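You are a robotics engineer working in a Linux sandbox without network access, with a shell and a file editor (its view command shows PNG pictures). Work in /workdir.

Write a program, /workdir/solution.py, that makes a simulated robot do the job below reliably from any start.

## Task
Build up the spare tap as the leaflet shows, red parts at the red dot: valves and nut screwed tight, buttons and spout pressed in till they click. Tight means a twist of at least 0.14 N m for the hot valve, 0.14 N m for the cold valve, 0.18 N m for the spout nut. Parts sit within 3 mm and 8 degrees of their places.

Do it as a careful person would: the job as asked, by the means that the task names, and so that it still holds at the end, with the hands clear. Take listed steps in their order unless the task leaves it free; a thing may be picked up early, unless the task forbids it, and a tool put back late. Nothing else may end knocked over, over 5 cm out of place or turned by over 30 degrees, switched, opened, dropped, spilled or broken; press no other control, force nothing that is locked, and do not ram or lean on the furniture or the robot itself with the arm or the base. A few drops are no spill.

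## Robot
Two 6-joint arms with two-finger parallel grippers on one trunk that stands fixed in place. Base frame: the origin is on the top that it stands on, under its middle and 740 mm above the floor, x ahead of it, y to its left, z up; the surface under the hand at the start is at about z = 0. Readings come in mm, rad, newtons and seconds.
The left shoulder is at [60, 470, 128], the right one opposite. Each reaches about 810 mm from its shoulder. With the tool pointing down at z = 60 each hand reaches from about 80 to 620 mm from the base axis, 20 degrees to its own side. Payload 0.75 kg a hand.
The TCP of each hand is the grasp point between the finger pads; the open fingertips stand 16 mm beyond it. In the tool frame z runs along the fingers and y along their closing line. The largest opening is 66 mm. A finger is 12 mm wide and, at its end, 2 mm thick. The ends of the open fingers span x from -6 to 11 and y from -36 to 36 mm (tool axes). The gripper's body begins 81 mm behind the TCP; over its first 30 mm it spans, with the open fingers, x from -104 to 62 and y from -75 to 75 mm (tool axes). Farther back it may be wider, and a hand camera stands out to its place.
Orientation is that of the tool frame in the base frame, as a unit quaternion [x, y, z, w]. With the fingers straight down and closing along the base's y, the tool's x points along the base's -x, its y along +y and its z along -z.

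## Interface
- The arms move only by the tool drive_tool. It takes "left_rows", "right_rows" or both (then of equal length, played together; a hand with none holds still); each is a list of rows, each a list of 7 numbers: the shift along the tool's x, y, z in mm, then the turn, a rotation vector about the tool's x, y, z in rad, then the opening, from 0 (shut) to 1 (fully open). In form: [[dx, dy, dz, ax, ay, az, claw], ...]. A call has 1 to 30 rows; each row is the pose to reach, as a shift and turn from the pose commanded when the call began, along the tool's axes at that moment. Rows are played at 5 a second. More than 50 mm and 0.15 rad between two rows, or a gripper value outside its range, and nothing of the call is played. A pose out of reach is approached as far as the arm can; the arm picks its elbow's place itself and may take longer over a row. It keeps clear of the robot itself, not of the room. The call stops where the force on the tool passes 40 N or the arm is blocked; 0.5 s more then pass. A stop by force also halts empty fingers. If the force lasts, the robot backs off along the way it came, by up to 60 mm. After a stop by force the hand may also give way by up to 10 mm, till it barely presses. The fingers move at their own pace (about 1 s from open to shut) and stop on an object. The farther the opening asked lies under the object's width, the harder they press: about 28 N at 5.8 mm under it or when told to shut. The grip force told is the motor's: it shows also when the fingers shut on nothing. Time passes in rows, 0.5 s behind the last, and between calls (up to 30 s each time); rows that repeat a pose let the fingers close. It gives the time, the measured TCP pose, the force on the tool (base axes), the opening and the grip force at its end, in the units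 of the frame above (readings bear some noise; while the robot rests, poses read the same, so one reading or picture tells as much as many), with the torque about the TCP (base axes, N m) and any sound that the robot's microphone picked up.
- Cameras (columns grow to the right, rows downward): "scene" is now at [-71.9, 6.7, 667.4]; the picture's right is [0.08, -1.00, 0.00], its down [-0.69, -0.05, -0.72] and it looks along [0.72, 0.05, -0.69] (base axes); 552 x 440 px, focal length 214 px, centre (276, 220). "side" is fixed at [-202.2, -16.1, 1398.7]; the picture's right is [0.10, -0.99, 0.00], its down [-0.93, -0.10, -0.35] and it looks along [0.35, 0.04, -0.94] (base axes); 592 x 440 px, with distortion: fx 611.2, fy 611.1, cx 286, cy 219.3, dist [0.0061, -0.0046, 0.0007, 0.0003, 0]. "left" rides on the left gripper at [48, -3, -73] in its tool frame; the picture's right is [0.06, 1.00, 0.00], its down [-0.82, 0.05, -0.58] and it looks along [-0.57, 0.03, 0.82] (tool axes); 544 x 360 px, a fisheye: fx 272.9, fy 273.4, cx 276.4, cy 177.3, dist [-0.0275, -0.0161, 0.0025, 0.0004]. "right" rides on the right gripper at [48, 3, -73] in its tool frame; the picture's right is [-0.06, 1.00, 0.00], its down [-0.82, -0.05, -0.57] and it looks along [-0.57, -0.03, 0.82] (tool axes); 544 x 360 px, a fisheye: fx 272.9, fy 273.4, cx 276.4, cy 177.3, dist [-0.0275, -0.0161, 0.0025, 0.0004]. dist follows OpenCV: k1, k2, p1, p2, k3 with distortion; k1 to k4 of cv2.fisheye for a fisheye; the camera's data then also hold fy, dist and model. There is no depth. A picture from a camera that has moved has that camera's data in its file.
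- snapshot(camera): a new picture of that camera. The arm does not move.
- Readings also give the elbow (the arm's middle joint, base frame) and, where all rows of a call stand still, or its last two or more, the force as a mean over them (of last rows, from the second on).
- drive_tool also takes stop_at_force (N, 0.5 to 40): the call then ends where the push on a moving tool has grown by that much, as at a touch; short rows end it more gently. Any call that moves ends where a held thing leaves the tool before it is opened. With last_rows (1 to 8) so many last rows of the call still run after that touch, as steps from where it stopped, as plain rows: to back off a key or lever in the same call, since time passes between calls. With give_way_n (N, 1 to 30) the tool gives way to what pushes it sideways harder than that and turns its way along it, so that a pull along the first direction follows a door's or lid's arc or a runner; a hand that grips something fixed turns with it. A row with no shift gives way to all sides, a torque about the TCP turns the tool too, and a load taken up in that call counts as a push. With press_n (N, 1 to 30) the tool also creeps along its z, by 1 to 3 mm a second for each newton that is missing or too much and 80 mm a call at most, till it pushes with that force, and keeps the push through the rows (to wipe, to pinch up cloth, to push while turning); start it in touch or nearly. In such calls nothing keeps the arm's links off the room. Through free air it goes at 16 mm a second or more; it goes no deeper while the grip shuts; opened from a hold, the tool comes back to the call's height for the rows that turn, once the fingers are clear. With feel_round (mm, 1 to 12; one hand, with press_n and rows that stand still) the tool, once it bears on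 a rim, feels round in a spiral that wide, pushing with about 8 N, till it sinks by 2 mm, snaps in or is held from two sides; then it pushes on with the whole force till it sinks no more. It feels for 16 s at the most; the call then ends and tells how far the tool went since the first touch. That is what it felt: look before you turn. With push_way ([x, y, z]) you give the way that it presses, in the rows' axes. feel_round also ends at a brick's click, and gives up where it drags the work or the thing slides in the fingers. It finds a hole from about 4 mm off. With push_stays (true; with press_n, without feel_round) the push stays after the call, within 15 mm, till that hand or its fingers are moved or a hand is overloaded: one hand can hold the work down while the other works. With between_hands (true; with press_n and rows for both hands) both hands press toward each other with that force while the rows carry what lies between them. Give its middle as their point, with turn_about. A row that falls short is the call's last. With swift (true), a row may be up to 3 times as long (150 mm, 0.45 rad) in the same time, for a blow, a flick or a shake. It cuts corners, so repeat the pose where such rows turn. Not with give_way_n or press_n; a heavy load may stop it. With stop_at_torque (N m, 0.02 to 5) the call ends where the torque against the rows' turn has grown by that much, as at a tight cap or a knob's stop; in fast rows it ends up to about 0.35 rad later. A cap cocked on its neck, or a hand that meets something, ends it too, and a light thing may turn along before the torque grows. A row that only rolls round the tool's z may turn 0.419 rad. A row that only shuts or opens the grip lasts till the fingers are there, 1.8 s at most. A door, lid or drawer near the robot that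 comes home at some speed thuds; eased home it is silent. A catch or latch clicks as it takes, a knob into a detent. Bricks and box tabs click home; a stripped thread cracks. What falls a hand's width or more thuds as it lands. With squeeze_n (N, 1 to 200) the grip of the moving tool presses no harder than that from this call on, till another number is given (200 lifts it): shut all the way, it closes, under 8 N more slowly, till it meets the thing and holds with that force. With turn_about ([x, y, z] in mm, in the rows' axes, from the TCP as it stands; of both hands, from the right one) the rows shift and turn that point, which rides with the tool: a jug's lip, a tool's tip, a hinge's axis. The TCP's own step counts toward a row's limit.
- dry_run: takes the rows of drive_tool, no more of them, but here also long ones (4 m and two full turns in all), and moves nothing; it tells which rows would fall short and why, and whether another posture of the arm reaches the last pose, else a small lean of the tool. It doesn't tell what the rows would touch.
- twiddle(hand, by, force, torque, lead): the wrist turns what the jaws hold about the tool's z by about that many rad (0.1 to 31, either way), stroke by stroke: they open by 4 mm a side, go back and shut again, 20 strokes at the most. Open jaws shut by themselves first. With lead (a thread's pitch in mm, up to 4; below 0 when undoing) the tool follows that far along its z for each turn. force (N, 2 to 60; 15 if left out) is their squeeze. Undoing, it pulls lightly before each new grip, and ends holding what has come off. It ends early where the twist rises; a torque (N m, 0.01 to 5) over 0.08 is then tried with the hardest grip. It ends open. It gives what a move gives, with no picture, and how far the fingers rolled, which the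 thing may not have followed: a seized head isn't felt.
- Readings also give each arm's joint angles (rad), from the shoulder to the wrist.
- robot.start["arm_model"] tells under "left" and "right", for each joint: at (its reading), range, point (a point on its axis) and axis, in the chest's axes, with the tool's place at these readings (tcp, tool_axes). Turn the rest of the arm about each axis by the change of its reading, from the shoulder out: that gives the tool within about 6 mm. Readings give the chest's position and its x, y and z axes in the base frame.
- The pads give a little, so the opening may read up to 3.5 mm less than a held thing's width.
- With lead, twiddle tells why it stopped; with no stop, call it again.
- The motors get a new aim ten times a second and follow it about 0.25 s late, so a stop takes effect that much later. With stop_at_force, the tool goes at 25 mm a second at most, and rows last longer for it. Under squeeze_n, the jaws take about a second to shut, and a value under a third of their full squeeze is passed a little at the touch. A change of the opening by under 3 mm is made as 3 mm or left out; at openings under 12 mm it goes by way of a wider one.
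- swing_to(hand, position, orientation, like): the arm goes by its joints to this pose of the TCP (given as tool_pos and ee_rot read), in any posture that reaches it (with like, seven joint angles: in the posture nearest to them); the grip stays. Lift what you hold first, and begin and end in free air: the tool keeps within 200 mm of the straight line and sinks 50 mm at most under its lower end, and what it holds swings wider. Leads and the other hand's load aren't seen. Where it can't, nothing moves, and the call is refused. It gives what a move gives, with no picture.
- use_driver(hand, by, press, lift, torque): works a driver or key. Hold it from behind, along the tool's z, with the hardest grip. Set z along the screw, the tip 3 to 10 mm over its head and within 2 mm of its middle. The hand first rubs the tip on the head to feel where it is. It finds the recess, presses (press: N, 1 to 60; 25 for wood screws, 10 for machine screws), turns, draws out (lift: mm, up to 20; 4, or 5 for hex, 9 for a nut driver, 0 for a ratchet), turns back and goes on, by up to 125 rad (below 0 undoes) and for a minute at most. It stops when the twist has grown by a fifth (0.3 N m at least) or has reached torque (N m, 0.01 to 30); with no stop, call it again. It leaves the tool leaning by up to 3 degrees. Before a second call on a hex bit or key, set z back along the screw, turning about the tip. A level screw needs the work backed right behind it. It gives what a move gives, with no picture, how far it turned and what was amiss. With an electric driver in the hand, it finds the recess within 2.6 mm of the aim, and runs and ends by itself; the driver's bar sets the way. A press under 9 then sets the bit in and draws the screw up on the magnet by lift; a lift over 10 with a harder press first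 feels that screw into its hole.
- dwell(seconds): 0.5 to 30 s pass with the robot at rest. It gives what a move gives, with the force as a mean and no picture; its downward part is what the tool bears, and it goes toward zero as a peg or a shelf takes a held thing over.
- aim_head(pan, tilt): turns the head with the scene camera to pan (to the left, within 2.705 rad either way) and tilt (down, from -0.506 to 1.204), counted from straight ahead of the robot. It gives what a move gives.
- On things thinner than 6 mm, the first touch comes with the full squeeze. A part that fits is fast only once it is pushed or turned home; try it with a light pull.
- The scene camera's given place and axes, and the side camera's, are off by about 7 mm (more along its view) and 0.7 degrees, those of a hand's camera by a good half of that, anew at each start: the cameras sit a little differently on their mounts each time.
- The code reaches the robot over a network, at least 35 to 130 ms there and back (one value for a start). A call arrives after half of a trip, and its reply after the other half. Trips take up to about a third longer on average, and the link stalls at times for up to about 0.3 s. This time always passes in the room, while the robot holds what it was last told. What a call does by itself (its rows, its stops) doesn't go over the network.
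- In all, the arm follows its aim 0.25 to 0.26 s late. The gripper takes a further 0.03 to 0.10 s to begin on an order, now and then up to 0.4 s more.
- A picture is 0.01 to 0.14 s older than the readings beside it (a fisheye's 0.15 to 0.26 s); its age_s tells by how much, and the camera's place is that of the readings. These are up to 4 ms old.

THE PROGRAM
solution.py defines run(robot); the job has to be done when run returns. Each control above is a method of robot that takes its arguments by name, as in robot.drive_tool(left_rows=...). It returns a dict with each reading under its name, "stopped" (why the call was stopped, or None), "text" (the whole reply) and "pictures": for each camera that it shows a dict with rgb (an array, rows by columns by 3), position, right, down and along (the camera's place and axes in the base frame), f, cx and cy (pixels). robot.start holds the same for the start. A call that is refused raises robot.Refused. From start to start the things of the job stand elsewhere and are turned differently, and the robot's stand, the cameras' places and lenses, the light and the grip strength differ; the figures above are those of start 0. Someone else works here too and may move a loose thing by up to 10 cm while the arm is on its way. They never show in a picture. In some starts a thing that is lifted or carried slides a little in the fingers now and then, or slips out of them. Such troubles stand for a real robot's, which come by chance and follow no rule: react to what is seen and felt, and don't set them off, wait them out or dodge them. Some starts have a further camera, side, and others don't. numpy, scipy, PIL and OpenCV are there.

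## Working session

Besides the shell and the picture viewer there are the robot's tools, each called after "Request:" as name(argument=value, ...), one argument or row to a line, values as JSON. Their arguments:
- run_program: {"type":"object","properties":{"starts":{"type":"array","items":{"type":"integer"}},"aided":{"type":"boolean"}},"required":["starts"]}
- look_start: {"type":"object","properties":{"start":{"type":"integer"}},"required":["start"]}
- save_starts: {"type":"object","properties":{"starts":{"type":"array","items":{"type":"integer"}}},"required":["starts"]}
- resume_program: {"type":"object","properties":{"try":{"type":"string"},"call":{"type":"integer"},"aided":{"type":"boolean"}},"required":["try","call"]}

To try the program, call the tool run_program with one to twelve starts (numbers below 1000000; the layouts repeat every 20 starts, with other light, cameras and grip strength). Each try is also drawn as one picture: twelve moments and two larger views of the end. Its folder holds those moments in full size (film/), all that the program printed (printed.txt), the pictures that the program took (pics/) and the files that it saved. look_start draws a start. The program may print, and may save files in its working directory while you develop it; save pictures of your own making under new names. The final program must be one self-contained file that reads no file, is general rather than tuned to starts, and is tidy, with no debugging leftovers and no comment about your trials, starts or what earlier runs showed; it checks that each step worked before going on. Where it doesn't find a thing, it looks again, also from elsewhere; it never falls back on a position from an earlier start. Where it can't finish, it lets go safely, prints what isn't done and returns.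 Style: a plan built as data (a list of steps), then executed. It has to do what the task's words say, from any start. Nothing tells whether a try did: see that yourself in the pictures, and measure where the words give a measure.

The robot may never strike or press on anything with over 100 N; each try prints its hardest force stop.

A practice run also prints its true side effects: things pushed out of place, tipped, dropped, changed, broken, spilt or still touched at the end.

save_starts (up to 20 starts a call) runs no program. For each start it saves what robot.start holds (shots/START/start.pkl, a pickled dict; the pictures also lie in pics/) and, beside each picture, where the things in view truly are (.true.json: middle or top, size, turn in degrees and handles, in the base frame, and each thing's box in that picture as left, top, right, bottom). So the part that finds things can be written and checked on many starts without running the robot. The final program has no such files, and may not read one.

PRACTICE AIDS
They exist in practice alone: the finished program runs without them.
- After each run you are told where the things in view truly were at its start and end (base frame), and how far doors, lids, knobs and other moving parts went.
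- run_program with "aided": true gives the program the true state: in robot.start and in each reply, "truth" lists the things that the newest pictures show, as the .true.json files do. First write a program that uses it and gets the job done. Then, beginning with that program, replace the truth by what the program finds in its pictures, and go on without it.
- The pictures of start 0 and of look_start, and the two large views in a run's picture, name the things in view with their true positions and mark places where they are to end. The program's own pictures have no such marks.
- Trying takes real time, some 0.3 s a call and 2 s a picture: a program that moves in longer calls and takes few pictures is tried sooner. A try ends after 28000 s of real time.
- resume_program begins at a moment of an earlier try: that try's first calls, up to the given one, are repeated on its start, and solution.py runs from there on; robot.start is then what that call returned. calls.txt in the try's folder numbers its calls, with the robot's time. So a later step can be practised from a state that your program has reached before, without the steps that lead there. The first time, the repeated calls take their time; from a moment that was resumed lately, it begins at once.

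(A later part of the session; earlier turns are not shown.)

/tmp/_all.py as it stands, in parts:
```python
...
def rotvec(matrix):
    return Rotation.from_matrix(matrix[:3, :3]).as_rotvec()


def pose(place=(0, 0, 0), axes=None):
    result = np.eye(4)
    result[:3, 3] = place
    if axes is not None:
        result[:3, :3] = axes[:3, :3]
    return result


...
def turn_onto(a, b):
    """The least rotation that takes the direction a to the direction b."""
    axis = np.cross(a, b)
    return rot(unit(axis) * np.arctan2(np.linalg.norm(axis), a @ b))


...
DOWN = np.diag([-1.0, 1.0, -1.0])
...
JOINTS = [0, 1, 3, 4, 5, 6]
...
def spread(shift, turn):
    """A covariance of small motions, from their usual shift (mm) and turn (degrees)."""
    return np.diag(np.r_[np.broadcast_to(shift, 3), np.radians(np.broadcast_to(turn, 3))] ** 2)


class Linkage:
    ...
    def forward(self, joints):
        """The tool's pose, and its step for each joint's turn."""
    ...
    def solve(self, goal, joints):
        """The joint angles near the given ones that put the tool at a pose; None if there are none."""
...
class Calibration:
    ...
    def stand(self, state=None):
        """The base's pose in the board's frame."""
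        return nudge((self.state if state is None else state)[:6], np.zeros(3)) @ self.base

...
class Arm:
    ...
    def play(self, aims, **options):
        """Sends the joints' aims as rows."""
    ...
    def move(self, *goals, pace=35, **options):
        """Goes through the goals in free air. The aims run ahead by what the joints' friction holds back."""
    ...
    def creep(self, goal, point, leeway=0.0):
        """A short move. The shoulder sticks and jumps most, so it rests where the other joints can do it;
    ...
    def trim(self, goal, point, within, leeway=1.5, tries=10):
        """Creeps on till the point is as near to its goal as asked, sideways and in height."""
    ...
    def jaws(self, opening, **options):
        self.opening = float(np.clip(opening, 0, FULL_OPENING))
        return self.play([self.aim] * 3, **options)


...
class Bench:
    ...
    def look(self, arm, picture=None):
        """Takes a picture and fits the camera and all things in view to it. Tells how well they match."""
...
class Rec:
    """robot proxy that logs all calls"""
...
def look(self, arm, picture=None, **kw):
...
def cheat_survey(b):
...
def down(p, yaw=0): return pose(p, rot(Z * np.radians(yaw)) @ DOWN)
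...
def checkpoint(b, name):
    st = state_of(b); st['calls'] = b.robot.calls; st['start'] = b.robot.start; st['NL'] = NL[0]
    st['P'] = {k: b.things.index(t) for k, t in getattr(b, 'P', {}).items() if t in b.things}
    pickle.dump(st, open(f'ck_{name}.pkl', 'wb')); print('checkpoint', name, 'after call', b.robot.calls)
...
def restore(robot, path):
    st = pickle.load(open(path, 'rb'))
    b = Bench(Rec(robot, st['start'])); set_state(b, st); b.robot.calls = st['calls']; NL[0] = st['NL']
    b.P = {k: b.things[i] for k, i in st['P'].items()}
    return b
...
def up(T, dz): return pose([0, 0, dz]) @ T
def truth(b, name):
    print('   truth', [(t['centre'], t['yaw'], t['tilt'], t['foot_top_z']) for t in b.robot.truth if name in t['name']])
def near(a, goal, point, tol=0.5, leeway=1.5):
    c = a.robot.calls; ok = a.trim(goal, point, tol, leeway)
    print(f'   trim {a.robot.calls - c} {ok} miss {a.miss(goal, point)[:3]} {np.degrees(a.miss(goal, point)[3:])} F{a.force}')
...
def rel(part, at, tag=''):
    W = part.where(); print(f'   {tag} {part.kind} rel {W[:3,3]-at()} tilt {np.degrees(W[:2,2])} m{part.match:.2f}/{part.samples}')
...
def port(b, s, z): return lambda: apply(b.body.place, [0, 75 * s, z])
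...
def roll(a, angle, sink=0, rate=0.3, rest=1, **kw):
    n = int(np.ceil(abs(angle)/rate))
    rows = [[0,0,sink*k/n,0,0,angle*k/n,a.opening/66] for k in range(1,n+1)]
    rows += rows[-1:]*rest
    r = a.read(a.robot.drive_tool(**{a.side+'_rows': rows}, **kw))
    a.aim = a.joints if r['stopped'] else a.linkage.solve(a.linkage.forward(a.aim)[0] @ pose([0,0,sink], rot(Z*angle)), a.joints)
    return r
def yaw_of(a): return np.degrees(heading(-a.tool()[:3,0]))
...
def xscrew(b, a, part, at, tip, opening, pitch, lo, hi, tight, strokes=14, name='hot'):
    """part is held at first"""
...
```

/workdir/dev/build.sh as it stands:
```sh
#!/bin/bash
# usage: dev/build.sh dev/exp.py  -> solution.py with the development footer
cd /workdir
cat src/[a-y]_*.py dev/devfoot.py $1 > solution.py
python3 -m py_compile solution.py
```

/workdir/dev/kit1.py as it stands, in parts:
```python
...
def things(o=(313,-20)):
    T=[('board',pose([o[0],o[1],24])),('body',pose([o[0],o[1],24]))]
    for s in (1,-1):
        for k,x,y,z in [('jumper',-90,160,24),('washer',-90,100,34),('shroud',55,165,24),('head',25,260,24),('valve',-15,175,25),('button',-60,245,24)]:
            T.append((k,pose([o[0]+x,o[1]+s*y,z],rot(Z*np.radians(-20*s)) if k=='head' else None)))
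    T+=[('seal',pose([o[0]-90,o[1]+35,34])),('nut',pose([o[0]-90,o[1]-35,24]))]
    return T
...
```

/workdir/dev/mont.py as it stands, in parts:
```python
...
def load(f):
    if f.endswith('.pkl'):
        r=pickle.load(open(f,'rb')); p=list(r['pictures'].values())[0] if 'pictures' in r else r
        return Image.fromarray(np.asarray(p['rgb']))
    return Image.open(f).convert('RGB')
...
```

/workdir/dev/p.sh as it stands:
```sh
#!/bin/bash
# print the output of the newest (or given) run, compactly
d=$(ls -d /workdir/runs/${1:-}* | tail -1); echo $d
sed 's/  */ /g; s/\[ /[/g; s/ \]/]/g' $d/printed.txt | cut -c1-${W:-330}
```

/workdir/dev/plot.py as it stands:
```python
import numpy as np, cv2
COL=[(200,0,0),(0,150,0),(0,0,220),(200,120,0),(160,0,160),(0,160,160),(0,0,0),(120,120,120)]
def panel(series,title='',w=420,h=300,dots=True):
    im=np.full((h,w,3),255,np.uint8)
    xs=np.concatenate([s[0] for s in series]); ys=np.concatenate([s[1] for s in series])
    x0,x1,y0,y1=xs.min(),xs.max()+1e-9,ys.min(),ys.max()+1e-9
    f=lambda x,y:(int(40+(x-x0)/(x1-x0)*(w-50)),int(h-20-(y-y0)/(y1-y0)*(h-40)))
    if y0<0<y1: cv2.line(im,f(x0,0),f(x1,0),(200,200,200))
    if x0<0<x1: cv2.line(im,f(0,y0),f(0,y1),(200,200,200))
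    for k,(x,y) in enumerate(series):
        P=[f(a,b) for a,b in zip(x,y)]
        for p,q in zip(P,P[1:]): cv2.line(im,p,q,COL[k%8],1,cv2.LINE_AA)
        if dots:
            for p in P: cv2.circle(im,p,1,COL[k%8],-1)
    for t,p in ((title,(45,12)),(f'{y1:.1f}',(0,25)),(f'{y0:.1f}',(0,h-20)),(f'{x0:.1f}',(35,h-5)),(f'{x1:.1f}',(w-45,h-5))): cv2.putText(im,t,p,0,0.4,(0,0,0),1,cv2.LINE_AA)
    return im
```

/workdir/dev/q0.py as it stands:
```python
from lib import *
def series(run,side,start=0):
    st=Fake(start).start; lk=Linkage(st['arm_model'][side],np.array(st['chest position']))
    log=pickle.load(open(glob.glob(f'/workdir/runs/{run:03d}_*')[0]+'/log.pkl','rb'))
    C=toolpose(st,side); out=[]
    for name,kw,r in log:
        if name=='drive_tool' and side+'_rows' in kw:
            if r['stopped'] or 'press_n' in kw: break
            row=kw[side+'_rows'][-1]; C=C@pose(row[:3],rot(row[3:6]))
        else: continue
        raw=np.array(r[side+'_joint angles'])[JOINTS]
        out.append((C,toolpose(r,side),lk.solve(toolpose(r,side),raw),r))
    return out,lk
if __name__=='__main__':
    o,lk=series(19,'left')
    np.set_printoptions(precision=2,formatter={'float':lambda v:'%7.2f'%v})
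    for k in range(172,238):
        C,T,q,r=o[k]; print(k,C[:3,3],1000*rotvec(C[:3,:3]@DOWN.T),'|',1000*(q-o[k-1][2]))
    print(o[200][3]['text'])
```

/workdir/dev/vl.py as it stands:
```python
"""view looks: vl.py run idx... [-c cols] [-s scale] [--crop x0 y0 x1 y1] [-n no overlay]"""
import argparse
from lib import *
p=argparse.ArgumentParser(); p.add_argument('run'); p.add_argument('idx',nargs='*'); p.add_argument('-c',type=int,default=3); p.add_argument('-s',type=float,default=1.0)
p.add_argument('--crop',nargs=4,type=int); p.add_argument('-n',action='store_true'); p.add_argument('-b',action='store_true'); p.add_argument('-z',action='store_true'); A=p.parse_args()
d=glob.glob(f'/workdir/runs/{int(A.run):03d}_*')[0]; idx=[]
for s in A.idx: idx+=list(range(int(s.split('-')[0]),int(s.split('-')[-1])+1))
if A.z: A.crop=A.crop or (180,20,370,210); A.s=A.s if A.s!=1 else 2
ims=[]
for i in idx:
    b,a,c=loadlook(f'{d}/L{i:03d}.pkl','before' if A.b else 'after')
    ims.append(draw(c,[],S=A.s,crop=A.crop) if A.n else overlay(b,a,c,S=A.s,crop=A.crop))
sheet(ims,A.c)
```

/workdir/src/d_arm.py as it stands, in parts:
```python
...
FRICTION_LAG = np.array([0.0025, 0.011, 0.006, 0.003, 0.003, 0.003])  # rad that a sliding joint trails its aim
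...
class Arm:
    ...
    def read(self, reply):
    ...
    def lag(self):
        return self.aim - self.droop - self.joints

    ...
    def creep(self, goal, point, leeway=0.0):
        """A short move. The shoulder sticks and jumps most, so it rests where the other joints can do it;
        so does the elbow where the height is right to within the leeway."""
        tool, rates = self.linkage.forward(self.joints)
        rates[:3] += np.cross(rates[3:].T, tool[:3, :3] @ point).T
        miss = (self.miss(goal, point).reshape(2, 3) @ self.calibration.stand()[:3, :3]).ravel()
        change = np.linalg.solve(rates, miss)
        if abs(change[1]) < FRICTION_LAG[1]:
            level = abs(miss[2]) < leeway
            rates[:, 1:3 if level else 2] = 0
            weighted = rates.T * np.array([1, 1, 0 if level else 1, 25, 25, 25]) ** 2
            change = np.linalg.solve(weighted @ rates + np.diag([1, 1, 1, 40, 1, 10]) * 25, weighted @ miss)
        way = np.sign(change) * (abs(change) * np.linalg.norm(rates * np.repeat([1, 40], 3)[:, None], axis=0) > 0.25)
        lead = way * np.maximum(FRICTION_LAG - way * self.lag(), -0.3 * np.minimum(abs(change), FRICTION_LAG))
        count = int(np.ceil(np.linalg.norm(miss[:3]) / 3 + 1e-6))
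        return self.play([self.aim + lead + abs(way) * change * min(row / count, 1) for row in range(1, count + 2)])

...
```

```bash
cd /workdir/dev && export OMP_NUM_THREADS=1 && cat > t.py <<'EOF'
from q0 import *
from plot import *
o,lk=series(19,'left')
np.set_printoptions(precision=2,formatter={'float':lambda v:'%7.1f'%v})
R=1000*np.array([np.array(r['left_joint angles'])[JOINTS] for C,T,q,r in o])
for k in range(172,238):
    C,T,q,r=o[k]
    if abs(R[k]-R[k-1]).max()>0: print(k,'%.2f %.2f'%tuple(C[:2,3]),'|',(R[k]-R[172]).round().astype(int),T[:3,3],r['left_ft_force'])
for k in range(60,118):
    C,T,q,r=o[k]
    if abs(R[k]-R[k-1]).max()>0: print(k,'%.2f %.2f %.2f'%tuple(C[:3,3]),1000*rotvec(C[:3,:3]@DOWN.T),'|',(R[k]-R[60]).round().astype(int),T[:3,3])
EOF
python3 t.py | sed 's/   */ /g'
```

```text
172 321.85 -21.05 | [0 0 0 0 0 0] [ 322.7 -21.6 124.2] [3.0, -5.0, 1.1]
176 320.86 -21.58 | [0 0 0 0 0 2] [ 322.7 -21.6 124.2] [0.4, -1.9, 1.1]
178 320.37 -21.84 | [0 0 2 0 0 2] [ 322.7 -21.6 124.2] [1.5, -2.2, 0.2]
180 319.88 -22.10 | [2 0 2 0 0 0] [ 322.2 -21.8 123.9] [0.0, 0.8, 0.0]
185 318.65 -22.75 | [ 4 0 -11 0 11 0] [ 321.4 -22.2 127.2] [-2.0, 4.6, -1.2]
186 318.40 -22.88 | [ 4 0 -9 0 11 0] [ 321.4 -22.2 127.2] [-1.0, -0.6, 0.1]
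188 317.91 -23.13 | [ 4 0 -9 0 9 0] [ 321.2 -22.3 127.2] [1.6, -3.0, 1.4]
191 318.65 -22.75 | [ 4 0 -11 0 11 0] [ 321.2 -22.4 127.2] [-1.9, 3.1, -0.6]
195 319.63 -22.23 | [ 4 0 -9 0 11 0] [ 321.2 -22.3 127.2] [0.4, 0.3, 0.5]
196 319.88 -22.10 | [ 4 2 -14 0 13 -2] [ 321.4 -22.2 127.9] [-2.3, 5.4, -2.0]
198 320.37 -21.84 | [ 4 0 -11 0 9 -2] [ 321.6 -22.5 127.4] [1.4, -4.0, 1.0]
200 320.86 -21.58 | [ 4 0 -2 0 4 -2] [ 321.2 -22.2 125.0] [1.5, -4.8, 1.7]
201 321.11 -21.45 | [ 4 0 0 0 2 -2] [ 321.2 -22.1 124.4] [-1.2, 2.6, -1.2]
207 322.58 -20.66 | [ 2 0 0 0 2 -3] [ 321.8 -21.9 124.2] [1.1, -1.6, -0.8]
208 322.83 -20.53 | [ 2 0 0 0 2 -5] [ 322.4 -21.5 124.4] [1.0, 0.0, 0.7]
210 323.32 -20.27 | [ 2 2 -11 0 13 0] [ 322.4 -20.9 127.2] [-1.9, 4.5, -2.5]
213 324.05 -19.87 | [ 0 2 -11 0 13 0] [ 323.0 -20.7 127.2] [-2.6, 2.8, -1.0]
215 324.54 -19.61 | [ -1 2 -11 0 13 0] [ 324.0 -20.2 127.1] [-1.7, 2.4, -1.2]
224 324.79 -19.47 | [ -1 2 -18 0 16 0] [ 324.1 -20.9 128.9] [-2.5, 4.2, -1.6]
229 323.56 -20.13 | [ -1 2 -18 1 14 0] [ 324.1 -21.0 128.9] [-0.3, -0.6, 0.6]
230 323.32 -20.27 | [-1 0 -7 1 7 0] [ 324.3 -20.9 126.4] [2.9, -3.1, 0.9]
234 322.34 -20.79 | [-1 0 -7 1 6 2] [ 324.3 -21.0 126.3] [2.2, -4.2, 1.9]
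237 321.85 -21.06 | [-1 0 0 1 0 2] [ 324.1 -21.1 124.7] [3.1, -3.7, 1.9]
60 321.85 -21.05 129.66 [ 6.8 4.3 0.4] | [0 0 0 0 0 0] [ 323.1 -21.8 128.0]
61 321.75 -20.88 129.66 [ 7.7 4.8 0.4] | [ 0 0 3 0 -3 0] [ 323.0 -22.0 126.8]
64 321.47 -20.35 129.67 [ 10.3 6.2 0.4] | [ 0 0 19 0 -9 0] [ 322.6 -20.6 122.6]
66 321.28 -20.00 129.67 [ 12.1 7.1 0.4] | [ 0 2 -4 0 12 0] [ 322.5 -20.5 128.8]
68 321.10 -19.64 129.68 [ 13.8 8.1 0.4] | [0 0 3 0 7 0] [ 322.5 -20.4 126.9]
71 320.81 -19.12 129.69 [ 16.5 9.5 0.4] | [ 0 0 17 0 0 0] [ 321.6 -19.6 122.8]
73 320.63 -18.76 129.70 [ 18.2 10.4 0.4] | [ 0 0 15 0 7 0] [ 321.2 -18.2 123.1]
78 320.91 -19.29 129.69 [ 15.6 9.0 0.4] | [ 0 2 0 0 16 0] [ 321.6 -18.9 127.6]
80 321.10 -19.64 129.68 [ 13.8 8.1 0.4] | [ 0 2 -4 0 18 0] [ 321.4 -19.3 128.6]
81 321.19 -19.82 129.68 [ 12.9 7.6 0.4] | [ 0 2 -11 0 16 0] [ 322.5 -20.5 130.7]
83 321.38 -20.17 129.67 [ 11.2 6.7 0.4] | [ 0 0 10 0 -2 0] [ 322.5 -20.9 125.0]
87 321.75 -20.88 129.66 [ 7.7 4.8 0.4] | [ 0 0 8 0 -2 0] [ 322.5 -21.0 124.9]
89 321.94 -21.23 129.66 [ 5.9 3.8 0.4] | [ 0 2 8 0 -2 0] [ 322.5 -21.0 124.9]
91 322.13 -21.58 129.66 [ 4.1 2.9 0.4] | [ 0 0 24 1 -19 0] [ 323.0 -21.8 120.8]
93 322.32 -21.94 129.65 [ 2.4 2.0 0.4] | [ 0 0 24 1 -16 0] [ 322.9 -21.6 120.8]
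94 322.41 -22.11 129.65 [ 1.5 1.5 0.4] | [ 0 0 14 1 -12 0] [ 323.2 -22.0 123.7]
98 322.79 -22.82 129.65 [ -2.1 -0.4 0.4] | [ 0 2 5 1 -9 0] [ 323.3 -22.7 126.2]
99 322.88 -22.99 129.65 [ -2.9 -0.9 0.4] | [ 0 2 0 1 -5 0] [ 323.6 -23.1 127.8]
102 323.16 -23.52 129.66 [ -5.6 -2.3 0.4] | [ 0 0 14 1 -26 0] [ 324.4 -24.6 124.3]
103 323.07 -23.35 129.66 [ -4.7 -1.8 0.4] | [ 0 0 12 1 -23 0] [ 324.2 -24.2 124.2]
107 322.69 -22.64 129.65 [ -1.2 0.1 0.4] | [ 0 0 12 1 -19 0] [ 323.8 -23.7 124.1]
112 322.22 -21.76 129.65 [ 3.2 2.4 0.4] | [ 0 0 8 1 -7 0] [ 322.9 -21.8 125.3]
113 322.13 -21.58 129.66 [ 4.1 2.9 0.4] | [ 0 2 5 1 -5 0] [ 323.0 -22.1 126.0]
114 322.04 -21.41 129.66 [ 5.0 3.4 0.4] | [ 0 0 8 1 -7 0] [ 323.0 -22.1 125.5]
```

```bash
cd /workdir && cat > dev/x8.py <<'EOF'
def creep2(self, goal, point, leeway, gain, lead=0.0, cart=False):
    tool, rates = self.linkage.forward(self.joints)
    rates[:3] += np.cross(rates[3:].T, tool[:3, :3] @ point).T
    miss = (self.miss(goal, point).reshape(2, 3) @ self.calibration.stand()[:3, :3]).ravel()
    change = np.linalg.solve(rates, miss)
    if abs(miss[2]) < 8 and np.linalg.norm(miss[3:]) < 0.03 and not cart:
        level = abs(miss[2]) < leeway
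        rates[:, 1:3 if level else 2] = 0
        weighted = rates.T * np.array([1, 1, 0 if level else 1, 25, 25, 25]) ** 2
        change = np.linalg.solve(weighted @ rates + np.diag([1, 1, 1, 40, 1, 10]) * 25, weighted @ miss)
    return self.play([self.aim + gain * change] * 2)
def experiment(robot):
    b = Bench(Rec(robot)); cheat_survey(b)
    L, R = b.arms['left'], b.arms['right']
    R.move(down([-130, -300, 220]))
    a = L; rng = np.random.default_rng(1); P = np.array([2.4, 0, 15.]); out = {}
    a.move(down([-30, 75, 170]))
    for trial in range(4):
        for pi, p in enumerate(([-90, 100, 80], [10, 75, 115], [10, 10, 115])):
            for v in 'ABCD':
                g = down(np.array(p) + rng.normal(size=3) * [5, 5, 0])
                a.move(up(g, 25) @ pose([20, 0, 0]), up(g, 25), g, pace=15); ms = [a.miss(g, P)]
                for k in range(10):
                    if v == 'A': a.creep(g, P, 1.0)
                    else: creep2(a, g, P, 1.0, {'B': 0.55, 'C': 0.9, 'D': 0.55}[v], cart=v == 'D')
                    ms.append(a.miss(g, P))
                out.setdefault((pi, v), []).append(ms)
    pickle.dump(out, open('trim.pkl', 'wb'))
EOF
dev/build.sh dev/x8.py
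cat > dev/t.py <<'EOF'
import pickle,glob,numpy as np
np.set_printoptions(precision=1,suppress=True,linewidth=200)
o=pickle.load(open(sorted(glob.glob('/workdir/runs/*/trim.pkl'))[-1],'rb'))
for k,m in sorted(o.items()):
    m=np.array(m); lat=np.hypot(m[...,0],m[...,1]); z=abs(m[...,2])
    f=lambda ok:[int(r.argmax()) if r.any() else 99 for r in ok]
    print(k,'lat0',lat[:,0],'z0',m[:,0,2],'lat rms %.2f z rms %.2f tilt %.2f'%(np.sqrt((lat[:,3:]**2).mean()),np.sqrt((z[:,3:]**2).mean()),np.degrees(np.linalg.norm(m[:,-1,3:5],axis=1).mean())),'lat<.5',f(lat<.5),'both',f((lat<.7)&(z<1)))
EOF
```

```text
(no output)
```

Request:
run_program(
  starts=[0],
  aided=true,
)

```text
start 0: the program ran to its end; ended at 598 s after 530 calls; force stops 0; side effects: none; picture: runs/020_start0/film.png
truly, at the start (base frame, mm): valve jumper middle [223.0, 140.0, 42.0], turned -90.0 degrees; fibre washer middle [223.0, 80.0, 35.0], turned -90.0 degrees; valve shroud middle [368.0, 145.0, 41.0], turned -90.0 degrees; cross head middle [338.0, 240.0, 33.0], turned -110.0 degrees; valve jumper middle [223.0, -180.0, 42.0], turned -90.0 degrees; fibre washer middle [223.0, -120.0, 35.0], turned -90.0 degrees; valve shroud middle [368.0, -185.0, 41.0], turned -90.0 degrees; cross head middle [338.0, -280.0, 33.0], turned -70.0 degrees; spout seal middle [223.0, 15.0, 36.0], turned -90.0 degrees; hot valve middle [298.0, 155.0, 60.0], turned -90.0 degrees; index button middle [253.0, 225.0, 30.0], turned -90.0 degrees; cold valve middle [298.0, -195.0, 60.0], turned -90.0 degrees; index button middle [253.0, -265.0, 30.0], turned -90.0 degrees; spout nut middle [223.0, -55.0, 33.0], turned -90.0 degrees; swan neck spout middle [425.0, -205.0, 117.0], turned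 180.0 degrees; mixer body middle [350.0, -20.0, 56.0], turned -90.0 degrees
truly, at the end (base frame, mm): valve jumper middle [223.0, 140.0, 42.0], turned -90.0 degrees; fibre washer middle [223.0, 80.0, 35.0], turned -90.0 degrees; valve shroud middle [368.0, 145.0, 41.0], turned -90.0 degrees; cross head middle [338.0, 240.0, 33.0], turned -110.0 degrees; valve jumper middle [223.0, -180.0, 42.0], turned -90.0 degrees; fibre washer middle [223.0, -120.0, 35.0], turned -90.0 degrees; valve shroud middle [368.0, -185.0, 41.0], turned -90.0 degrees; cross head middle [338.0, -280.0, 33.0], turned -70.0 degrees; spout seal middle [223.0, 15.0, 36.0], turned -90.0 degrees; hot valve middle [298.0, 155.0, 60.0], turned -90.0 degrees; index button middle [253.0, 225.0, 30.0], turned -90.0 degrees; cold valve middle [298.0, -195.0, 60.0], turned -90.0 degrees; index button middle [253.0, -265.0, 30.0], turned -90.0 degrees; spout nut middle [223.0, -55.0, 33.0], turned -90.0 degrees; swan neck spout middle [425.0, -205.0, 117.0], turned 180.0 degrees; mixer body middle [350.0, -20.0, 56.0], turned -90.0 degrees
```

```bash
cd /workdir/dev && python3 t.py
```

```text
(0, 'A') lat0 [1.1 1.8 1.5 0.7] z0 [ 0.1  1.  -1.4 -2.9] lat rms 0.68 z rms 0.53 tilt 0.25 lat<.5 [5, 3, 2, 4] both [4, 4, 5, 4]
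(0, 'B') lat0 [1.1 2.4 1.1 0.9] z0 [ 0.1  2.6 -1.3 -3.2] lat rms 1.07 z rms 1.24 tilt 0.27 lat<.5 [10, 4, 99, 1] both [99, 7, 99, 1]
(0, 'C') lat0 [0.7 2.4 1.5 1.8] z0 [ 0.5  2.  -0.6 -1.8] lat rms 1.07 z rms 0.63 tilt 0.20 lat<.5 [5, 3, 99, 9] both [5, 3, 5, 8]
(0, 'D') lat0 [1.5 0.7 0.8 1.1] z0 [ 0.7  0.7  0.4 -0.9] lat rms 0.85 z rms 1.54 tilt 0.13 lat<.5 [7, 4, 9, 3] both [99, 0, 5, 3]
(1, 'A') lat0 [0.3 0.7 0.9 1.9] z0 [ 1.3  0.6 -1.  -0.4] lat rms 0.96 z rms 0.85 tilt 0.29 lat<.5 [0, 1, 1, 1] both [3, 0, 1, 1]
(1, 'B') lat0 [1.6 1.4 0.8 2. ] z0 [ 1.  -0.3 -0.5 -1.3] lat rms 0.96 z rms 1.44 tilt 0.38 lat<.5 [9, 99, 99, 10] both [5, 99, 99, 99]
(1, 'C') lat0 [1.6 2.  1.2 2. ] z0 [ 0.3  0.1 -1.1 -0.1] lat rms 1.18 z rms 1.20 tilt 0.38 lat<.5 [9, 2, 2, 99] both [9, 2, 2, 99]
(1, 'D') lat0 [2.6 1.9 0.3 1.1] z0 [-0.1  0.2  0.6  0. ] lat rms 1.09 z rms 2.01 tilt 0.26 lat<.5 [99, 6, 0, 7] both [99, 9, 0, 10]
(2, 'A') lat0 [1.3 2.1 1.5 1.3] z0 [6.1 4.1 6.  5.7] lat rms 1.21 z rms 1.93 tilt 0.51 lat<.5 [1, 6, 4, 2] both [4, 6, 7, 9]
(2, 'B') lat0 [2.1 1.  2.5 1.9] z0 [0.3 0.9 4.6 5.3] lat rms 0.98 z rms 1.76 tilt 0.13 lat<.5 [9, 99, 99, 5] both [99, 10, 99, 7]
(2, 'C') lat0 [0.9 0.1 2.5 2.2] z0 [6.3 5.5 2.3 4.3] lat rms 1.08 z rms 1.92 tilt 0.25 lat<.5 [4, 0, 5, 99] both [5, 99, 99, 99]
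(2, 'D') lat0 [1.5 1.3 2.2 2.1] z0 [8.7 3.9 3.1 1.3] lat rms 1.20 z rms 3.06 tilt 0.46 lat<.5 [99, 10, 99, 3] both [99, 7, 99, 3]
```

```bash
cd /workdir && python3 - <<'EOF'
s=open('src/d_arm.py').read()
s=s.replace("        if abs(change[1]) < FRICTION_LAG[1]:\n","        if np.linalg.norm(miss[:3]) < 10 and np.linalg.norm(miss[3:]) < 0.025:\n")
open('src/d_arm.py','w').write(s)
EOF
cat > dev/x7.py <<'EOF'
def experiment(robot):
    b = restore(robot, '/workdir/runs/017_start0/ck_n2.pkl')
    a = L = b.arms['left']
    part = b.P['nut']; at = port(b, 0, 64)
    b.things.remove(b.P['seal'])
    xscrew(b, a, part, at, 5, 46, 1.75, -90, 90, 0.3, name='nut'); truth(b, 'seal')
    checkpoint(b, 'n3')
    for i in range(14):
        roll(a, 0.06); print(a.torque[2], 1000*a.lag()[5], a.width)
    b.look(a); truth(b, 'nut'); truth(b, 'seal')
EOF
dev/build.sh dev/x7.py
```

```text
(no output)
```

Request:
resume_program(
  try="runs/017_start0",
  call=273,
  aided=true,
)

```text
start 0: the program ran to its end; ended at 461 s after 121 calls; force stops 0; side effects: mx nut is still touched; picture: runs/021_start0/film.png
truly, at the start (base frame, mm): valve jumper middle [223.0, 140.0, 42.0], turned -90.0 degrees; fibre washer middle [223.0, 80.0, 35.0], turned -90.0 degrees; valve shroud middle [368.0, 145.0, 41.0], turned -90.0 degrees; cross head middle [338.0, 240.0, 33.0], turned -110.0 degrees; valve jumper middle [223.0, -180.0, 42.0], turned -90.0 degrees; fibre washer middle [223.0, -120.0, 35.0], turned -90.0 degrees; valve shroud middle [368.0, -185.0, 41.0], turned -90.0 degrees; cross head middle [338.0, -280.0, 33.0], turned -70.0 degrees; spout seal middle [223.0, 15.0, 36.0], turned -90.0 degrees; hot valve middle [298.0, 155.0, 60.0], turned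 -90.0 degrees; index button middle [253.0, 225.0, 30.0], turned -90.0 degrees; cold valve middle [298.0, -195.0, 60.0], turned -90.0 degrees; index button middle [253.0, -265.0, 30.0], turned -90.0 degrees; spout nut middle [223.0, -55.0, 33.0], turned -90.0 degrees; swan neck spout middle [425.0, -205.0, 117.0], turned 180.0 degrees; mixer body middle [350.0, -20.0, 56.0], turned -90.0 degrees
truly, at the end (base frame, mm): fibre washer middle [324.0, 54.0, 81.0], turned -94.0 degrees; valve shroud middle [368.0, 145.0, 41.0], turned -90.0 degrees; cross head middle [338.0, 240.0, 33.0], turned -110.0 degrees; valve jumper middle [223.0, -180.0, 42.0], turned -90.0 degrees; fibre washer middle [223.0, -120.0, 35.0], turned -90.0 degrees; valve shroud middle [368.0, -185.0, 41.0], turned -90.0 degrees; cross head middle [338.0, -280.0, 33.0], turned -70.0 degrees; spout seal middle [323.0, -20.0, 88.0], turned -92.0 degrees; hot valve middle [324.0, 55.0, 106.0], turned -88.0 degrees; index button middle [253.0, 225.0, 30.0], turned -90.0 degrees; cold valve middle [298.0, -195.0, 60.0], turned -90.0 degrees; index button middle [253.0, -265.0, 30.0], turned -90.0 degrees; spout nut middle [323.0, -20.0, 84.0], turned 175.0 degrees; swan neck spout middle [423.0, -205.0, 117.0], turned -179.0 degrees; mixer body middle [350.0, -21.0, 56.0], turned -90.0 degrees; mixer board middle [313.0, -20.0, 30.0], turned -90.0 degrees
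 -10.54] tilt [-0.47  0.46] m0.49/303
   trim 5 True miss [-0.41 -0.22 -0.2 ] [-0.29 -0.06 -0.21] F[-0.7  2.  -1.3]
shut tcp [ 9.72 -0.64 74.8 ] yaw 86 lag -1.3 F [-1.4  1.1 -0.6] Tz 0.03 w 34.3 [323.0, -20.0, 85.0] 8.0 0
   [368 drive_tool] stopped in row 10 (left hand): the torque grew by the amount asked; the commanded pose is now the measured one 
fwd tcp [ 8.58  0.97 74.53] yaw -33 lag 5.6 F [-1.6  5.4  0. ] Tz -0.38 w 34.7 [323.0, -20.0, 84.0] -111.0 0
  tight tcp [ 8.48  0.97 74.53] yaw -32 lag -57.0 F [-0.1  1.6 -0.1] Tz 0.04 w 34.3 [323.0, -20.0, 84.0] -111.0 0
  tight tcp [ 8.57  0.97 74.53] yaw -35 lag -73.5 F [-3.8  6.  -0.1] Tz 0.16 w 34.3 [323.0, -20.0, 84.0] -114.0 0
  tight tcp [ 8.77  1.06 74.34] yaw -40 lag -51.8 F [ 0.1 -1.3  6.8] Tz 0.03 w 34.3 [323.0, -21.0, 84.0] -118.0 0
  tight tcp [ 8.96  1.07 74.52] yaw -42 lag -69.1 F [-3.6  6.2  1. ] Tz 0.26 w 34.3 [323.0, -21.0, 84.0] -121.0 0
  tight tcp [ 9.56  0.97 74.21] yaw -46 lag -50.5 F [-0.4 -0.1  1. ] Tz 0.03 w 34.3 [323.0, -20.0, 84.0] -123.0 0
  tight tcp [ 9.56  0.97 74.12] yaw -50 lag -54.2 F [-0.4  0.5  0. ] Tz 0.05 w 34.3 [323.0, -20.0, 84.0] -126.0 0
  tight tcp [ 9.55  0.96 74.12] yaw -53 lag -64.4 F [-1.   1.  -0.6] Tz 0.16 w 34.3 [323.0, -21.0, 84.0] -129.0 0
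  tight tcp [ 9.65  0.97 74.11] yaw -57 lag -46.3 F [-2.1  3.1 -1. ] Tz 0.08 w 34.3 [323.0, -21.0, 84.0] -133.0 0
  tight tcp [ 9.54  1.07 74.11] yaw -60 lag -54.8 F [-1.   2.1  0.2] Tz 0.05 w 34.3 [323.0, -20.0, 84.0] -136.0 0
  tight tcp [ 9.72  0.87 74.3 ] yaw -62 lag -85.8 F [-4.6  7.3 -0.4] Tz 0.37 w 34.3 [323.0, -20.0, 84.0] -137.0 0
  look 89 left call 379 match 0.48 corr [-0.25 -0.33 -0.09] [-0.1  -0.11  0.19] tcp [ 9.47  0.55 74.2 ] cpu 0.2
    nut rel [ -0.1   -0.15 -11.68] tilt [-0.3  0.7] m0.50/284
   truth [([323.0, -21.0, 88.0], -92.0, 0, [86.0, 90.0])]
checkpoint n3 after call 379
0.06 -55.26319135984164 34.3
0.0 -47.866001680306525 34.3
0.04 -47.71920550345432 34.3
0.04 -47.16863619134112 34.3
0.01 -48.35514146739078 34.3
0.07 -53.150084278153656 34.3
0.03 -50.536094558665035 34.3
0.04 -57.89008683960684 34.3
0.26 -71.49236895339983 34.3
0.13 -61.99548117954845 34.3
0.07 -49.98956859195536 34.3
0.07 -53.59128499861554 34.3
0.06 -55.55608610893869 34.3
0.37 -88.40898398394937 34.3
  look 90 left call 394 match 0.45 corr [-0.06 -0.08  0.11] [-0.21  0.15  0.01] tcp [10.15  0.75 74.23] cpu 0.2
   truth [([323.0, -20.0, 84.0], 175.0, 0, [75.0, 93.0])]
   truth [([323.0, -20.0, 88.0], -92.0, 0, [86.0, 89.0])]
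```

```bash
cd /workdir && dev/p.sh | grep -v ' look' | cut -c1-150
```

```text
/workdir/runs/021_start0
fwd tcp [10.32 0.26 76.64] yaw -90 lag -2.9 F [0.7 -2.3 0.6] Tz 0.05 w 35.0 [323.0, -20.0, 90.0] 180.0 0
 nut rel [-0.29 -0.35 -5.82] tilt [-0.5 0.22] m0.50/306
 trim 2 True miss [-0.45 -0.56 0.98] [-0.15 0. -0.22] F[-2.3 4.8 -1.6]
shut tcp [9.85 0.62 78.23] yaw 90 lag 3.6 F [-2.3 3.2 0.1] Tz -0.03 w 35.0 [323.0, -20.0, 90.0] 180.0 0
fwd tcp [10.22 0.95 76.85] yaw -90 lag -7.4 F [-1.1 2.7 0.3] Tz 0.05 w 35.0 [324.0, -20.0, 90.0] 1.0 0
 nut rel [-0.43 -0.67 -6.18] tilt [-0.52 0.17] m0.50/303
 trim 9 True miss [-0.61 -0.21 -0.25] [-0.15 0.09 -0.27] F[-2.7 5. -1.6]
shut tcp [10.26 -0.17 79.1] yaw 89 lag 1.4 F [-2.8 3. -0.2] Tz -0.03 w 35.0 [324.0, -20.0, 90.0] 1.0 1
fwd tcp [10.28 0.42 78.14] yaw -90 lag -9.5 F [-4.5 5.3 0.3] Tz 0.03 w 35.0 [324.0, -21.0, 89.0] -178.0 0
 nut rel [-0.32 -0.8 -6.89] tilt [-0.39 0.11] m0.50/302
 trim 2 True miss [-0.5 -0.43 -0.89] [0.13 -0.08 0.06] F[-1.3 1.5 1.]
shut tcp [9.67 -0.22 79.07] yaw 88 lag -0.1 F [-2.5 4.6 0.7] Tz 0.01 w 35.0 [323.0, -21.0, 89.0] -178.0 0
fwd tcp [10.11 0.62 78.38] yaw -91 lag -4.5 F [-0.8 1.2 8.8] Tz 0.05 w 35.0 [324.0, -21.0, 88.0] 2.0 0
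 nut rel [-0.35 -0.99 -7.56] tilt [-0.34 0.06] m0.50/303
 trim 10 False miss [-0.87 0.72 0.95] [0.27 0.18 -0.35] F[0. -1.1 0.8]
shut tcp [9.85 0.22 76.69] yaw 88 lag 4.6 F [-1.9 3.8 0.5] Tz 0.01 w 35.0 [323.0, -20.0, 88.0] 2.0 0
fwd tcp [9.91 0.56 75.87] yaw -91 lag -6.7 F [0.5 0.9 -0.8] Tz 0.03 w 35.0 [323.0, -20.0, 87.0] -177.0 1
 nut rel [-0.34 -0.96 -8.] tilt [-0.37 0.17] m0.50/297
 trim 10 False miss [-1.12 1.6 1.01] [0.4 0.16 -0.16] F[2.1 -4.2 1.7]
shut tcp [10.05 -1.99 76.29] yaw 87 lag 1.4 F [-2.1 2.5 0.2] Tz -0.03 w 34.7 [323.0, -20.0, 87.0] -177.0 0
fwd tcp [10.74 2.29 75.53] yaw -92 lag -5.6 F [-2. 5.4 0.4] Tz 0.06 w 34.7 [324.0, -21.0, 87.0] 5.0 1
 nut rel [-0.26 -1.06 -8.79] tilt [-0.41 0.28] m0.49/301
 trim 6 True miss [-0.36 0.25 0.3] [-0.04 0.12 -0.17] F[1.7 -2.9 1.5]
shut tcp [9.84 -1.1 75.79] yaw 87 lag 1.1 F [1.7 -2. 2.1] Tz -0.03 w 34.7 [323.0, -21.0, 86.0] 6.0 0
fwd tcp [10.35 0.96 74.68] yaw -92 lag -5.1 F [0.4 -0.1 7.] Tz 0.03 w 34.7 [324.0, -21.0, 86.0] -174.0 0
 nut rel [-0.29 -1.09 -9.65] tilt [-0.43 0.34] m0.51/303
 trim 10 False miss [0.75 -0.32 2.23] [-0.25 -0.12 -0.34] F[-1.8 1.7 -1.3]
shut tcp [9.64 -0.34 73.36] yaw 87 lag 2.0 F [0.1 1.2 0.5] Tz -0.01 w 34.3 [323.0, -21.0, 86.0] -173.0 0
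fwd tcp [9.81 0.04 72.8] yaw -93 lag -5.0 F [0.3 0.2 0.1] Tz 0.02 w 34.3 [323.0, -21.0, 85.0] 7.0 0
 nut rel [-0.18 -0.91 -10.54] tilt [-0.47 0.46] m0.49/303
 trim 5 True miss [-0.41 -0.22 -0.2] [-0.29 -0.06 -0.21] F[-0.7 2. -1.3]
shut tcp [9.72 -0.64 74.8] yaw 86 lag -1.3 F [-1.4 1.1 -0.6] Tz 0.03 w 34.3 [323.0, -20.0, 85.0] 8.0 0
 [368 drive_tool] stopped in row 10 (left hand): the torque grew by the amount asked; the commanded pose is now the measured one 
fwd tcp [8.58 0.97 74.53] yaw -33 lag 5.6 F [-1.6 5.4 0.] Tz -0.38 w 34.7 [323.0, -20.0, 84.0] -111.0 0
 tight tcp [8.48 0.97 74.53] yaw -32 lag -57.0 F [-0.1 1.6 -0.1] Tz 0.04 w 34.3 [323.0, -20.0, 84.0] -111.0 0
 tight tcp [8.57 0.97 74.53] yaw -35 lag -73.5 F [-3.8 6. -0.1] Tz 0.16 w 34.3 [323.0, -20.0, 84.0] -114.0 0
 tight tcp [8.77 1.06 74.34] yaw -40 lag -51.8 F [0.1 -1.3 6.8] Tz 0.03 w 34.3 [323.0, -21.0, 84.0] -118.0 0
 tight tcp [8.96 1.07 74.52] yaw -42 lag -69.1 F [-3.6 6.2 1.] Tz 0.26 w 34.3 [323.0, -21.0, 84.0] -121.0 0
 tight tcp [9.56 0.97 74.21] yaw -46 lag -50.5 F [-0.4 -0.1 1.] Tz 0.03 w 34.3 [323.0, -20.0, 84.0] -123.0 0
 tight tcp [9.56 0.97 74.12] yaw -50 lag -54.2 F [-0.4 0.5 0.] Tz 0.05 w 34.3 [323.0, -20.0, 84.0] -126.0 0
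 tight tcp [9.55 0.96 74.12] yaw -53 lag -64.4 F [-1. 1. -0.6] Tz 0.16 w 34.3 [323.0, -21.0, 84.0] -129.0 0
 tight tcp [9.65 0.97 74.11] yaw -57 lag -46.3 F [-2.1 3.1 -1.] Tz 0.08 w 34.3 [323.0, -21.0, 84.0] -133.0 0
 tight tcp [9.54 1.07 74.11] yaw -60 lag -54.8 F [-1. 2.1 0.2] Tz 0.05 w 34.3 [323.0, -20.0, 84.0] -136.0 0
 tight tcp [9.72 0.87 74.3] yaw -62 lag -85.8 F [-4.6 7.3 -0.4] Tz 0.37 w 34.3 [323.0, -20.0, 84.0] -137.0 0
 nut rel [-0.1 -0.15 -11.68] tilt [-0.3 0.7] m0.50/284
 truth [([323.0, -21.0, 88.0], -92.0, 0, [86.0, 90.0])]
checkpoint n3 after call 379
0.06 -55.26319135984164 34.3
0.0 -47.866001680306525 34.3
0.04 -47.71920550345432 34.3
0.04 -47.16863619134112 34.3
0.01 -48.35514146739078 34.3
0.07 -53.150084278153656 34.3
0.03 -50.536094558665035 34.3
0.04 -57.89008683960684 34.3
0.26 -71.49236895339983 34.3
0.13 -61.99548117954845 34.3
0.07 -49.98956859195536 34.3
0.07 -53.59128499861554 34.3
0.06 -55.55608610893869 34.3
0.37 -88.40898398394937 34.3
 truth [([323.0, -20.0, 84.0], 175.0, 0, [75.0, 93.0])]
 truth [([323.0, -20.0, 88.0], -92.0, 0, [86.0, 89.0])]
```

```bash
cd /workdir && cat > dev/x7.py <<'EOF'
def experiment(robot):
    b = restore(robot, '/workdir/runs/021_start0/ck_n3.pkl')
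    a = L = b.arms['left']
    part = b.P['nut']; at = port(b, 0, 64)
    for k in range(3):
        a.jaws(46); roll(a, -np.radians(90-yaw_of(a))); part.doubt = spread([0.3,0.3,1.0],[0.5,0.5,25]); b.look(a); rel(part, at); truth(b, 'nut')
        g = pose(np.r_[part.place[:2,3], part.place[2,3]+5+15.8], turn_onto(a.tool()[:3,2], -Z) @ a.tool()[:3,:3])
        near(a, g, 15.8*Z, 0.8, 1.0); a.jaws(0); l0 = a.lag()[5]; high = 0
        for i in range(30):
            roll(a, 0.1, rest=0); print(f'{yaw_of(a):.0f}:{a.torque[2]}/{1000*(l0-a.lag()[5]):.0f}', end=' ')
            high = high + 1 if a.torque[2] > 0.25 else 0
            if high >= 8: break
        print()
        if high >= 8: break
    a.jaws(46); a.move(up(a.tool(), 40)); b.look(a); rel(part, at); truth(b, 'nut'); truth(b, 'seal')
    checkpoint(b, 'n4')
EOF
dev/build.sh dev/x7.py; cd dev; python3 vl.py 21 88 89 90 -c 3 -n
```

```text
(no output)
```

Request:
resume_program(
  try="runs/021_start0",
  call=379,
  aided=true,
)

```text
start 0: the program crashed; ended at 611 s after 132 calls; force stops 0; side effects: mx nut is still touched; picture: runs/022_start0/film.png
truly, at the start (base frame, mm): valve jumper middle [223.0, 140.0, 42.0], turned -90.0 degrees; fibre washer middle [223.0, 80.0, 35.0], turned -90.0 degrees; valve shroud middle [368.0, 145.0, 41.0], turned -90.0 degrees; cross head middle [338.0, 240.0, 33.0], turned -110.0 degrees; valve jumper middle [223.0, -180.0, 42.0], turned -90.0 degrees; fibre washer middle [223.0, -120.0, 35.0], turned -90.0 degrees; valve shroud middle [368.0, -185.0, 41.0], turned -90.0 degrees; cross head middle [338.0, -280.0, 33.0], turned -70.0 degrees; spout seal middle [223.0, 15.0, 36.0], turned -90.0 degrees; hot valve middle [298.0, 155.0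, 60.0], turned -90.0 degrees; index button middle [253.0, 225.0, 30.0], turned -90.0 degrees; cold valve middle [298.0, -195.0, 60.0], turned -90.0 degrees; index button middle [253.0, -265.0, 30.0], turned -90.0 degrees; spout nut middle [223.0, -55.0, 33.0], turned -90.0 degrees; swan neck spout middle [425.0, -205.0, 117.0], turned 180.0 degrees; mixer body middle [350.0, -20.0, 56.0], turned -90.0 degrees
truly, at the end (base frame, mm): fibre washer middle [335.0, 55.0, 81.0], turned -91.0 degrees; valve shroud middle [379.0, 145.0, 41.0], turned -90.0 degrees; cross head middle [349.0, 241.0, 33.0], turned -110.0 degrees; valve jumper middle [232.0, -179.0, 42.0], turned -91.0 degrees; fibre washer middle [233.0, -119.0, 35.0], turned -90.0 degrees; valve shroud middle [377.0, -185.0, 41.0], turned -90.0 degrees; cross head middle [347.0, -280.0, 33.0], turned -70.0 degrees; hot valve middle [335.0, 56.0, 106.0], turned -88.0 degrees; index button middle [264.0, 226.0, 30.0], turned -90.0 degrees; cold valve middle [307.0, -194.0, 60.0], turned -90.0 degrees; index button middle [262.0, -264.0, 30.0], turned -90.0 degrees; spout nut middle [334.0, -19.0, 84.0], turned 163.0 degrees; swan neck spout middle [426.0, -205.0, 116.0], turned -173.0 degrees; mixer body middle [361.0, -19.0, 56.0], turned -90.0 degrees; mixer board middle [323.0, -20.0, 30.0], turned -90.0 degrees; mixer leaflet middle [576.0, 242.0, 133.0], turned -90.0 degrees
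0.05/11 32:0.04/9 27:0.05/9 21:0.05/11 15:0.07/11 9:0.03/7 3:0.0/3 -2:0.03/9 -8:-0.03/5 -13:-0.04/10 -19:-0.03/5 -25:0.02/9 -30:0.05/13 -36:0.03/7 -42:0.04/12 -47:0.01/13 -53:0.04/15 -59:0.02/12 -65:0.07/9 -70:0.06/13 -77:0.0/5 -82:0.05/9 -88:0.03/11 
  look 92 left call 468 match 0.21 corr [-2.85  0.4   0.63] [ 0.38 -0.02  0.14] tcp [-23.92 -23.71  82.82] cpu 0.2
    nut rel [ -0.66  -0.21 -10.74] tilt [-0.64  0.74] m0.24/116
   truth [([331.0, -32.0, 87.0], 133.0, 2, [77.0, 96.0])]
   [470 drive_tool] stopped in row 4 (left hand): the arm was blocked (hand on something outside); the commanded pose is now the measured one 
   [473 drive_tool] stopped in row 6 (left hand): the arm was blocked (hand on something outside); the commanded pose is now the measured one 
   [476 drive_tool] stopped in row 7 (left hand): the arm was blocked (hand on something outside); the commanded pose is now the measured one 
   trim 10 False miss [29.32 18.58 -5.85] [ 1.56 -0.45  4.66] F[ -8.2 -13.5   4.1]
81:0.01/10 75:0.02/12 70:0.0/16 63:0.01/9 58:-0.02/6 52:0.01/11 46:0.02/6 41:0.03/12 35:0.03/7 29:0.02/13 23:0.0/9 18:0.02/15 12:0.0/14 6:-0.03/12 1:0.04/11 -5:0.05/17 -10:0.07/16 -16:0.02/14 -22:0.03/15 -28:0.03/16 -34:0.06/10 -39:0.04/16 -45:0.03/9 -51:0.05/13 -56:0.05/16 -62:0.0/8 -68:0.0/6 -74:0.02/9 -79:-0.02/13 -85:0.03/15 
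Traceback (most recent call last):
  File "solution.py", line 923, in run
    try: experiment(robot)
         ~~~~~~~~~~^^^^^^^
  File "solution.py", line 1014, in experiment
    a.jaws(46); a.move(up(a.tool(), 40)); b.look(a); rel(part, at); truth(b, 'nut'); truth(b, 'seal')
                ~~~~~~^^^^^^^^^^^^^^^^^^
  File "solution.py", line 703, in move
    reply = self.play(aims[first:first + 30], **options)
  File "solution.py", line 676, in play
    reply = self.read(self.robot.drive_tool(**{f"{self.side}_rows": rows}, **options))
                      ~~~~~~~~~~~~~~~~~~~~~^^^^^^^^^^^^^^^^^^^^^^^^^^^^^^^^^^^^^^^^^^
  File "solution.py", line 863, in call
    r = f(**kw); s.calls += 1
Refused: row 1 steps farther than a row can; nothing moved
```

View /workdir/v/a.png

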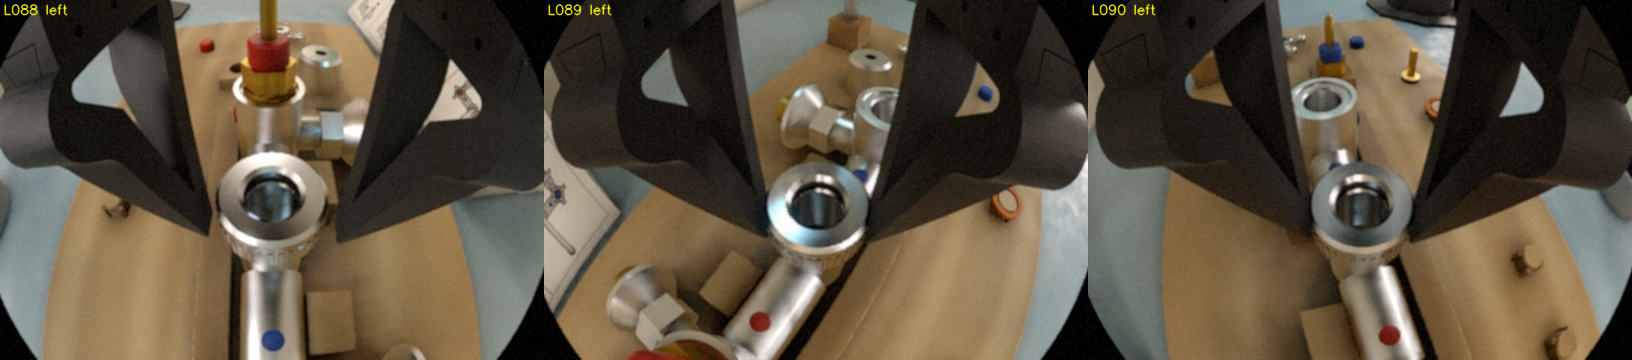

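```bash
cd /workdir && dev/p.sh | head -8 | cut -c1-420; cd dev; python3 - <<'EOF' | sed 's/  */ /g'
import pickle,numpy as np
np.set_printoptions(precision=2,suppress=True,linewidth=200)
log=pickle.load(open('/workdir/runs/022_start0/log.pkl','rb'))
for k,(n,kw,r) in enumerate(log[:16]):
    if n=='drive_tool': print(k,np.array(kw['left_rows'][-1]),r['left_tool_pos'],r['left_ft_force'],r['left_grip_width'],r['stopped'])
EOF
```

```text
/workdir/runs/022_start0
 look 90 left call 382 match 0.47 corr [-0.19 0.16 0.25] [0.04 0.02 -0.01] tcp [9.68 0.76 69.15] cpu 0.2
 nut rel [-0.17 -0.32 -11.2] tilt [-0.45 0.56] m0.50/303
 truth [([323.0, -20.0, 84.0], -137.0, 0, [75.0, 93.0])]
 trim 8 True miss [0.17 -0.22 0.39] [-0.48 -0.16 -0.26] F[-1.2 2.7 -1.9]
83:0.14/16 78:0.29/36 72:0.18/27 65:0.1/11 61:0.29/40 56:0.27/44 48:0.17/20 43:0.09/21 37:0.09/20 32:0.21/27 25:0.1/17 20:0.09/25 14:0.08/15 10:0.23/45 4:0.41/45 -3:0.18/18 -7:0.41/51 -14:0.26/34 -21:0.15/17 -26:0.23/19 -32:0.1/15 -38:0.1/20 -42:0.46/50 -47:0.48/59 -52:0.58/67 -60:0.17/26 -67:0.11/9 [419 drive_tool] stopped in r
-72:-0.01/-50 [420 drive_tool] stopped in row 1 (left hand): the held thing left the tool; the commanded pose is now the measured one 
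-76:0.0/-50 -82:-0.01/-44 
0 [0. 0. 0. 0. 0. 0. 0.7] [325.9, -13.5, 98.6] [1.9, -1.3, 0.9] 45.6 None
1 [ 0. 0. 0. 0. 0. -2.64 0.7 ] [326.2, -13.2, 93.5] [1.7, -2.4, 0.5] 45.6 None
3 [ 1.16 0.35 -4.32 0. 0. 0. 0.7 ] [325.9, -13.0, 94.3] [-1.3, 2.0, -2.0] 45.6 None
4 [ 1.07 -0.51 -3.57 0. 0.01 0. 0.7 ] [326.6, -14.6, 99.6] [-0.3, 1.9, -1.8] 45.6 None
5 [-1.25 0.43 8.2 -0. -0.01 -0. 0.7 ] [326.5, -14.9, 96.7] [0.8, -1.6, 0.4] 45.6 None
6 [ 0.92 -0.4 -4.08 0. 0.01 0. 0.7 ] [326.6, -14.3, 94.0] [2.9, -3.0, 0.1] 45.6 None
7 [-0.07 0.44 -3.8 -0. -0. 0. 0.7 ] [326.2, -13.4, 94.3] [0.0, 1.2, -2.2] 45.6 None
8 [ 0.74 -0.04 -3.56 0. 0. 0. 0.7 ] [326.6, -15.6, 105.3] [-1.6, 3.8, -1.4] 45.6 None
9 [-2.96 -2.12 10.1 -0.01 -0.01 -0.01 0.7 ] [326.1, -14.7, 94.9] [1.5, -3.2, 0.7] 45.6 None
10 [ 0.28 -0.31 -4.15 0. 0. 0. 0.7 ] [326.2, -14.3, 98.0] [-1.2, 2.7, -1.9] 45.6 None
11 [0. 0. 0. 0. 0. 0. 0.] [326.2, -14.5, 97.8] [1.6, -4.3, -0.4] 35.0 None
12 [0. 0. 0. 0. 0. 0.1 0. ] [326.2, -14.5, 97.8] [-1.0, 0.7, -0.1] 35.0 None
13 [0. 0. 0. 0. 0. 0.1 0. ] [326.2, -14.5, 97.9] [-0.7, 0.4, 0.1] 35.0 None
14 [0. 0. 0. 0. 0. 0.1 0. ] [326.2, -14.5, 97.9] [-1.2, 1.5, -0.6] 35.0 None
15 [0. 0. 0. 0. 0. 0.1 0. ] [326.3, -14.5, 98.0] [-1.0, 0.6, -1.4] 35.0 None
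```

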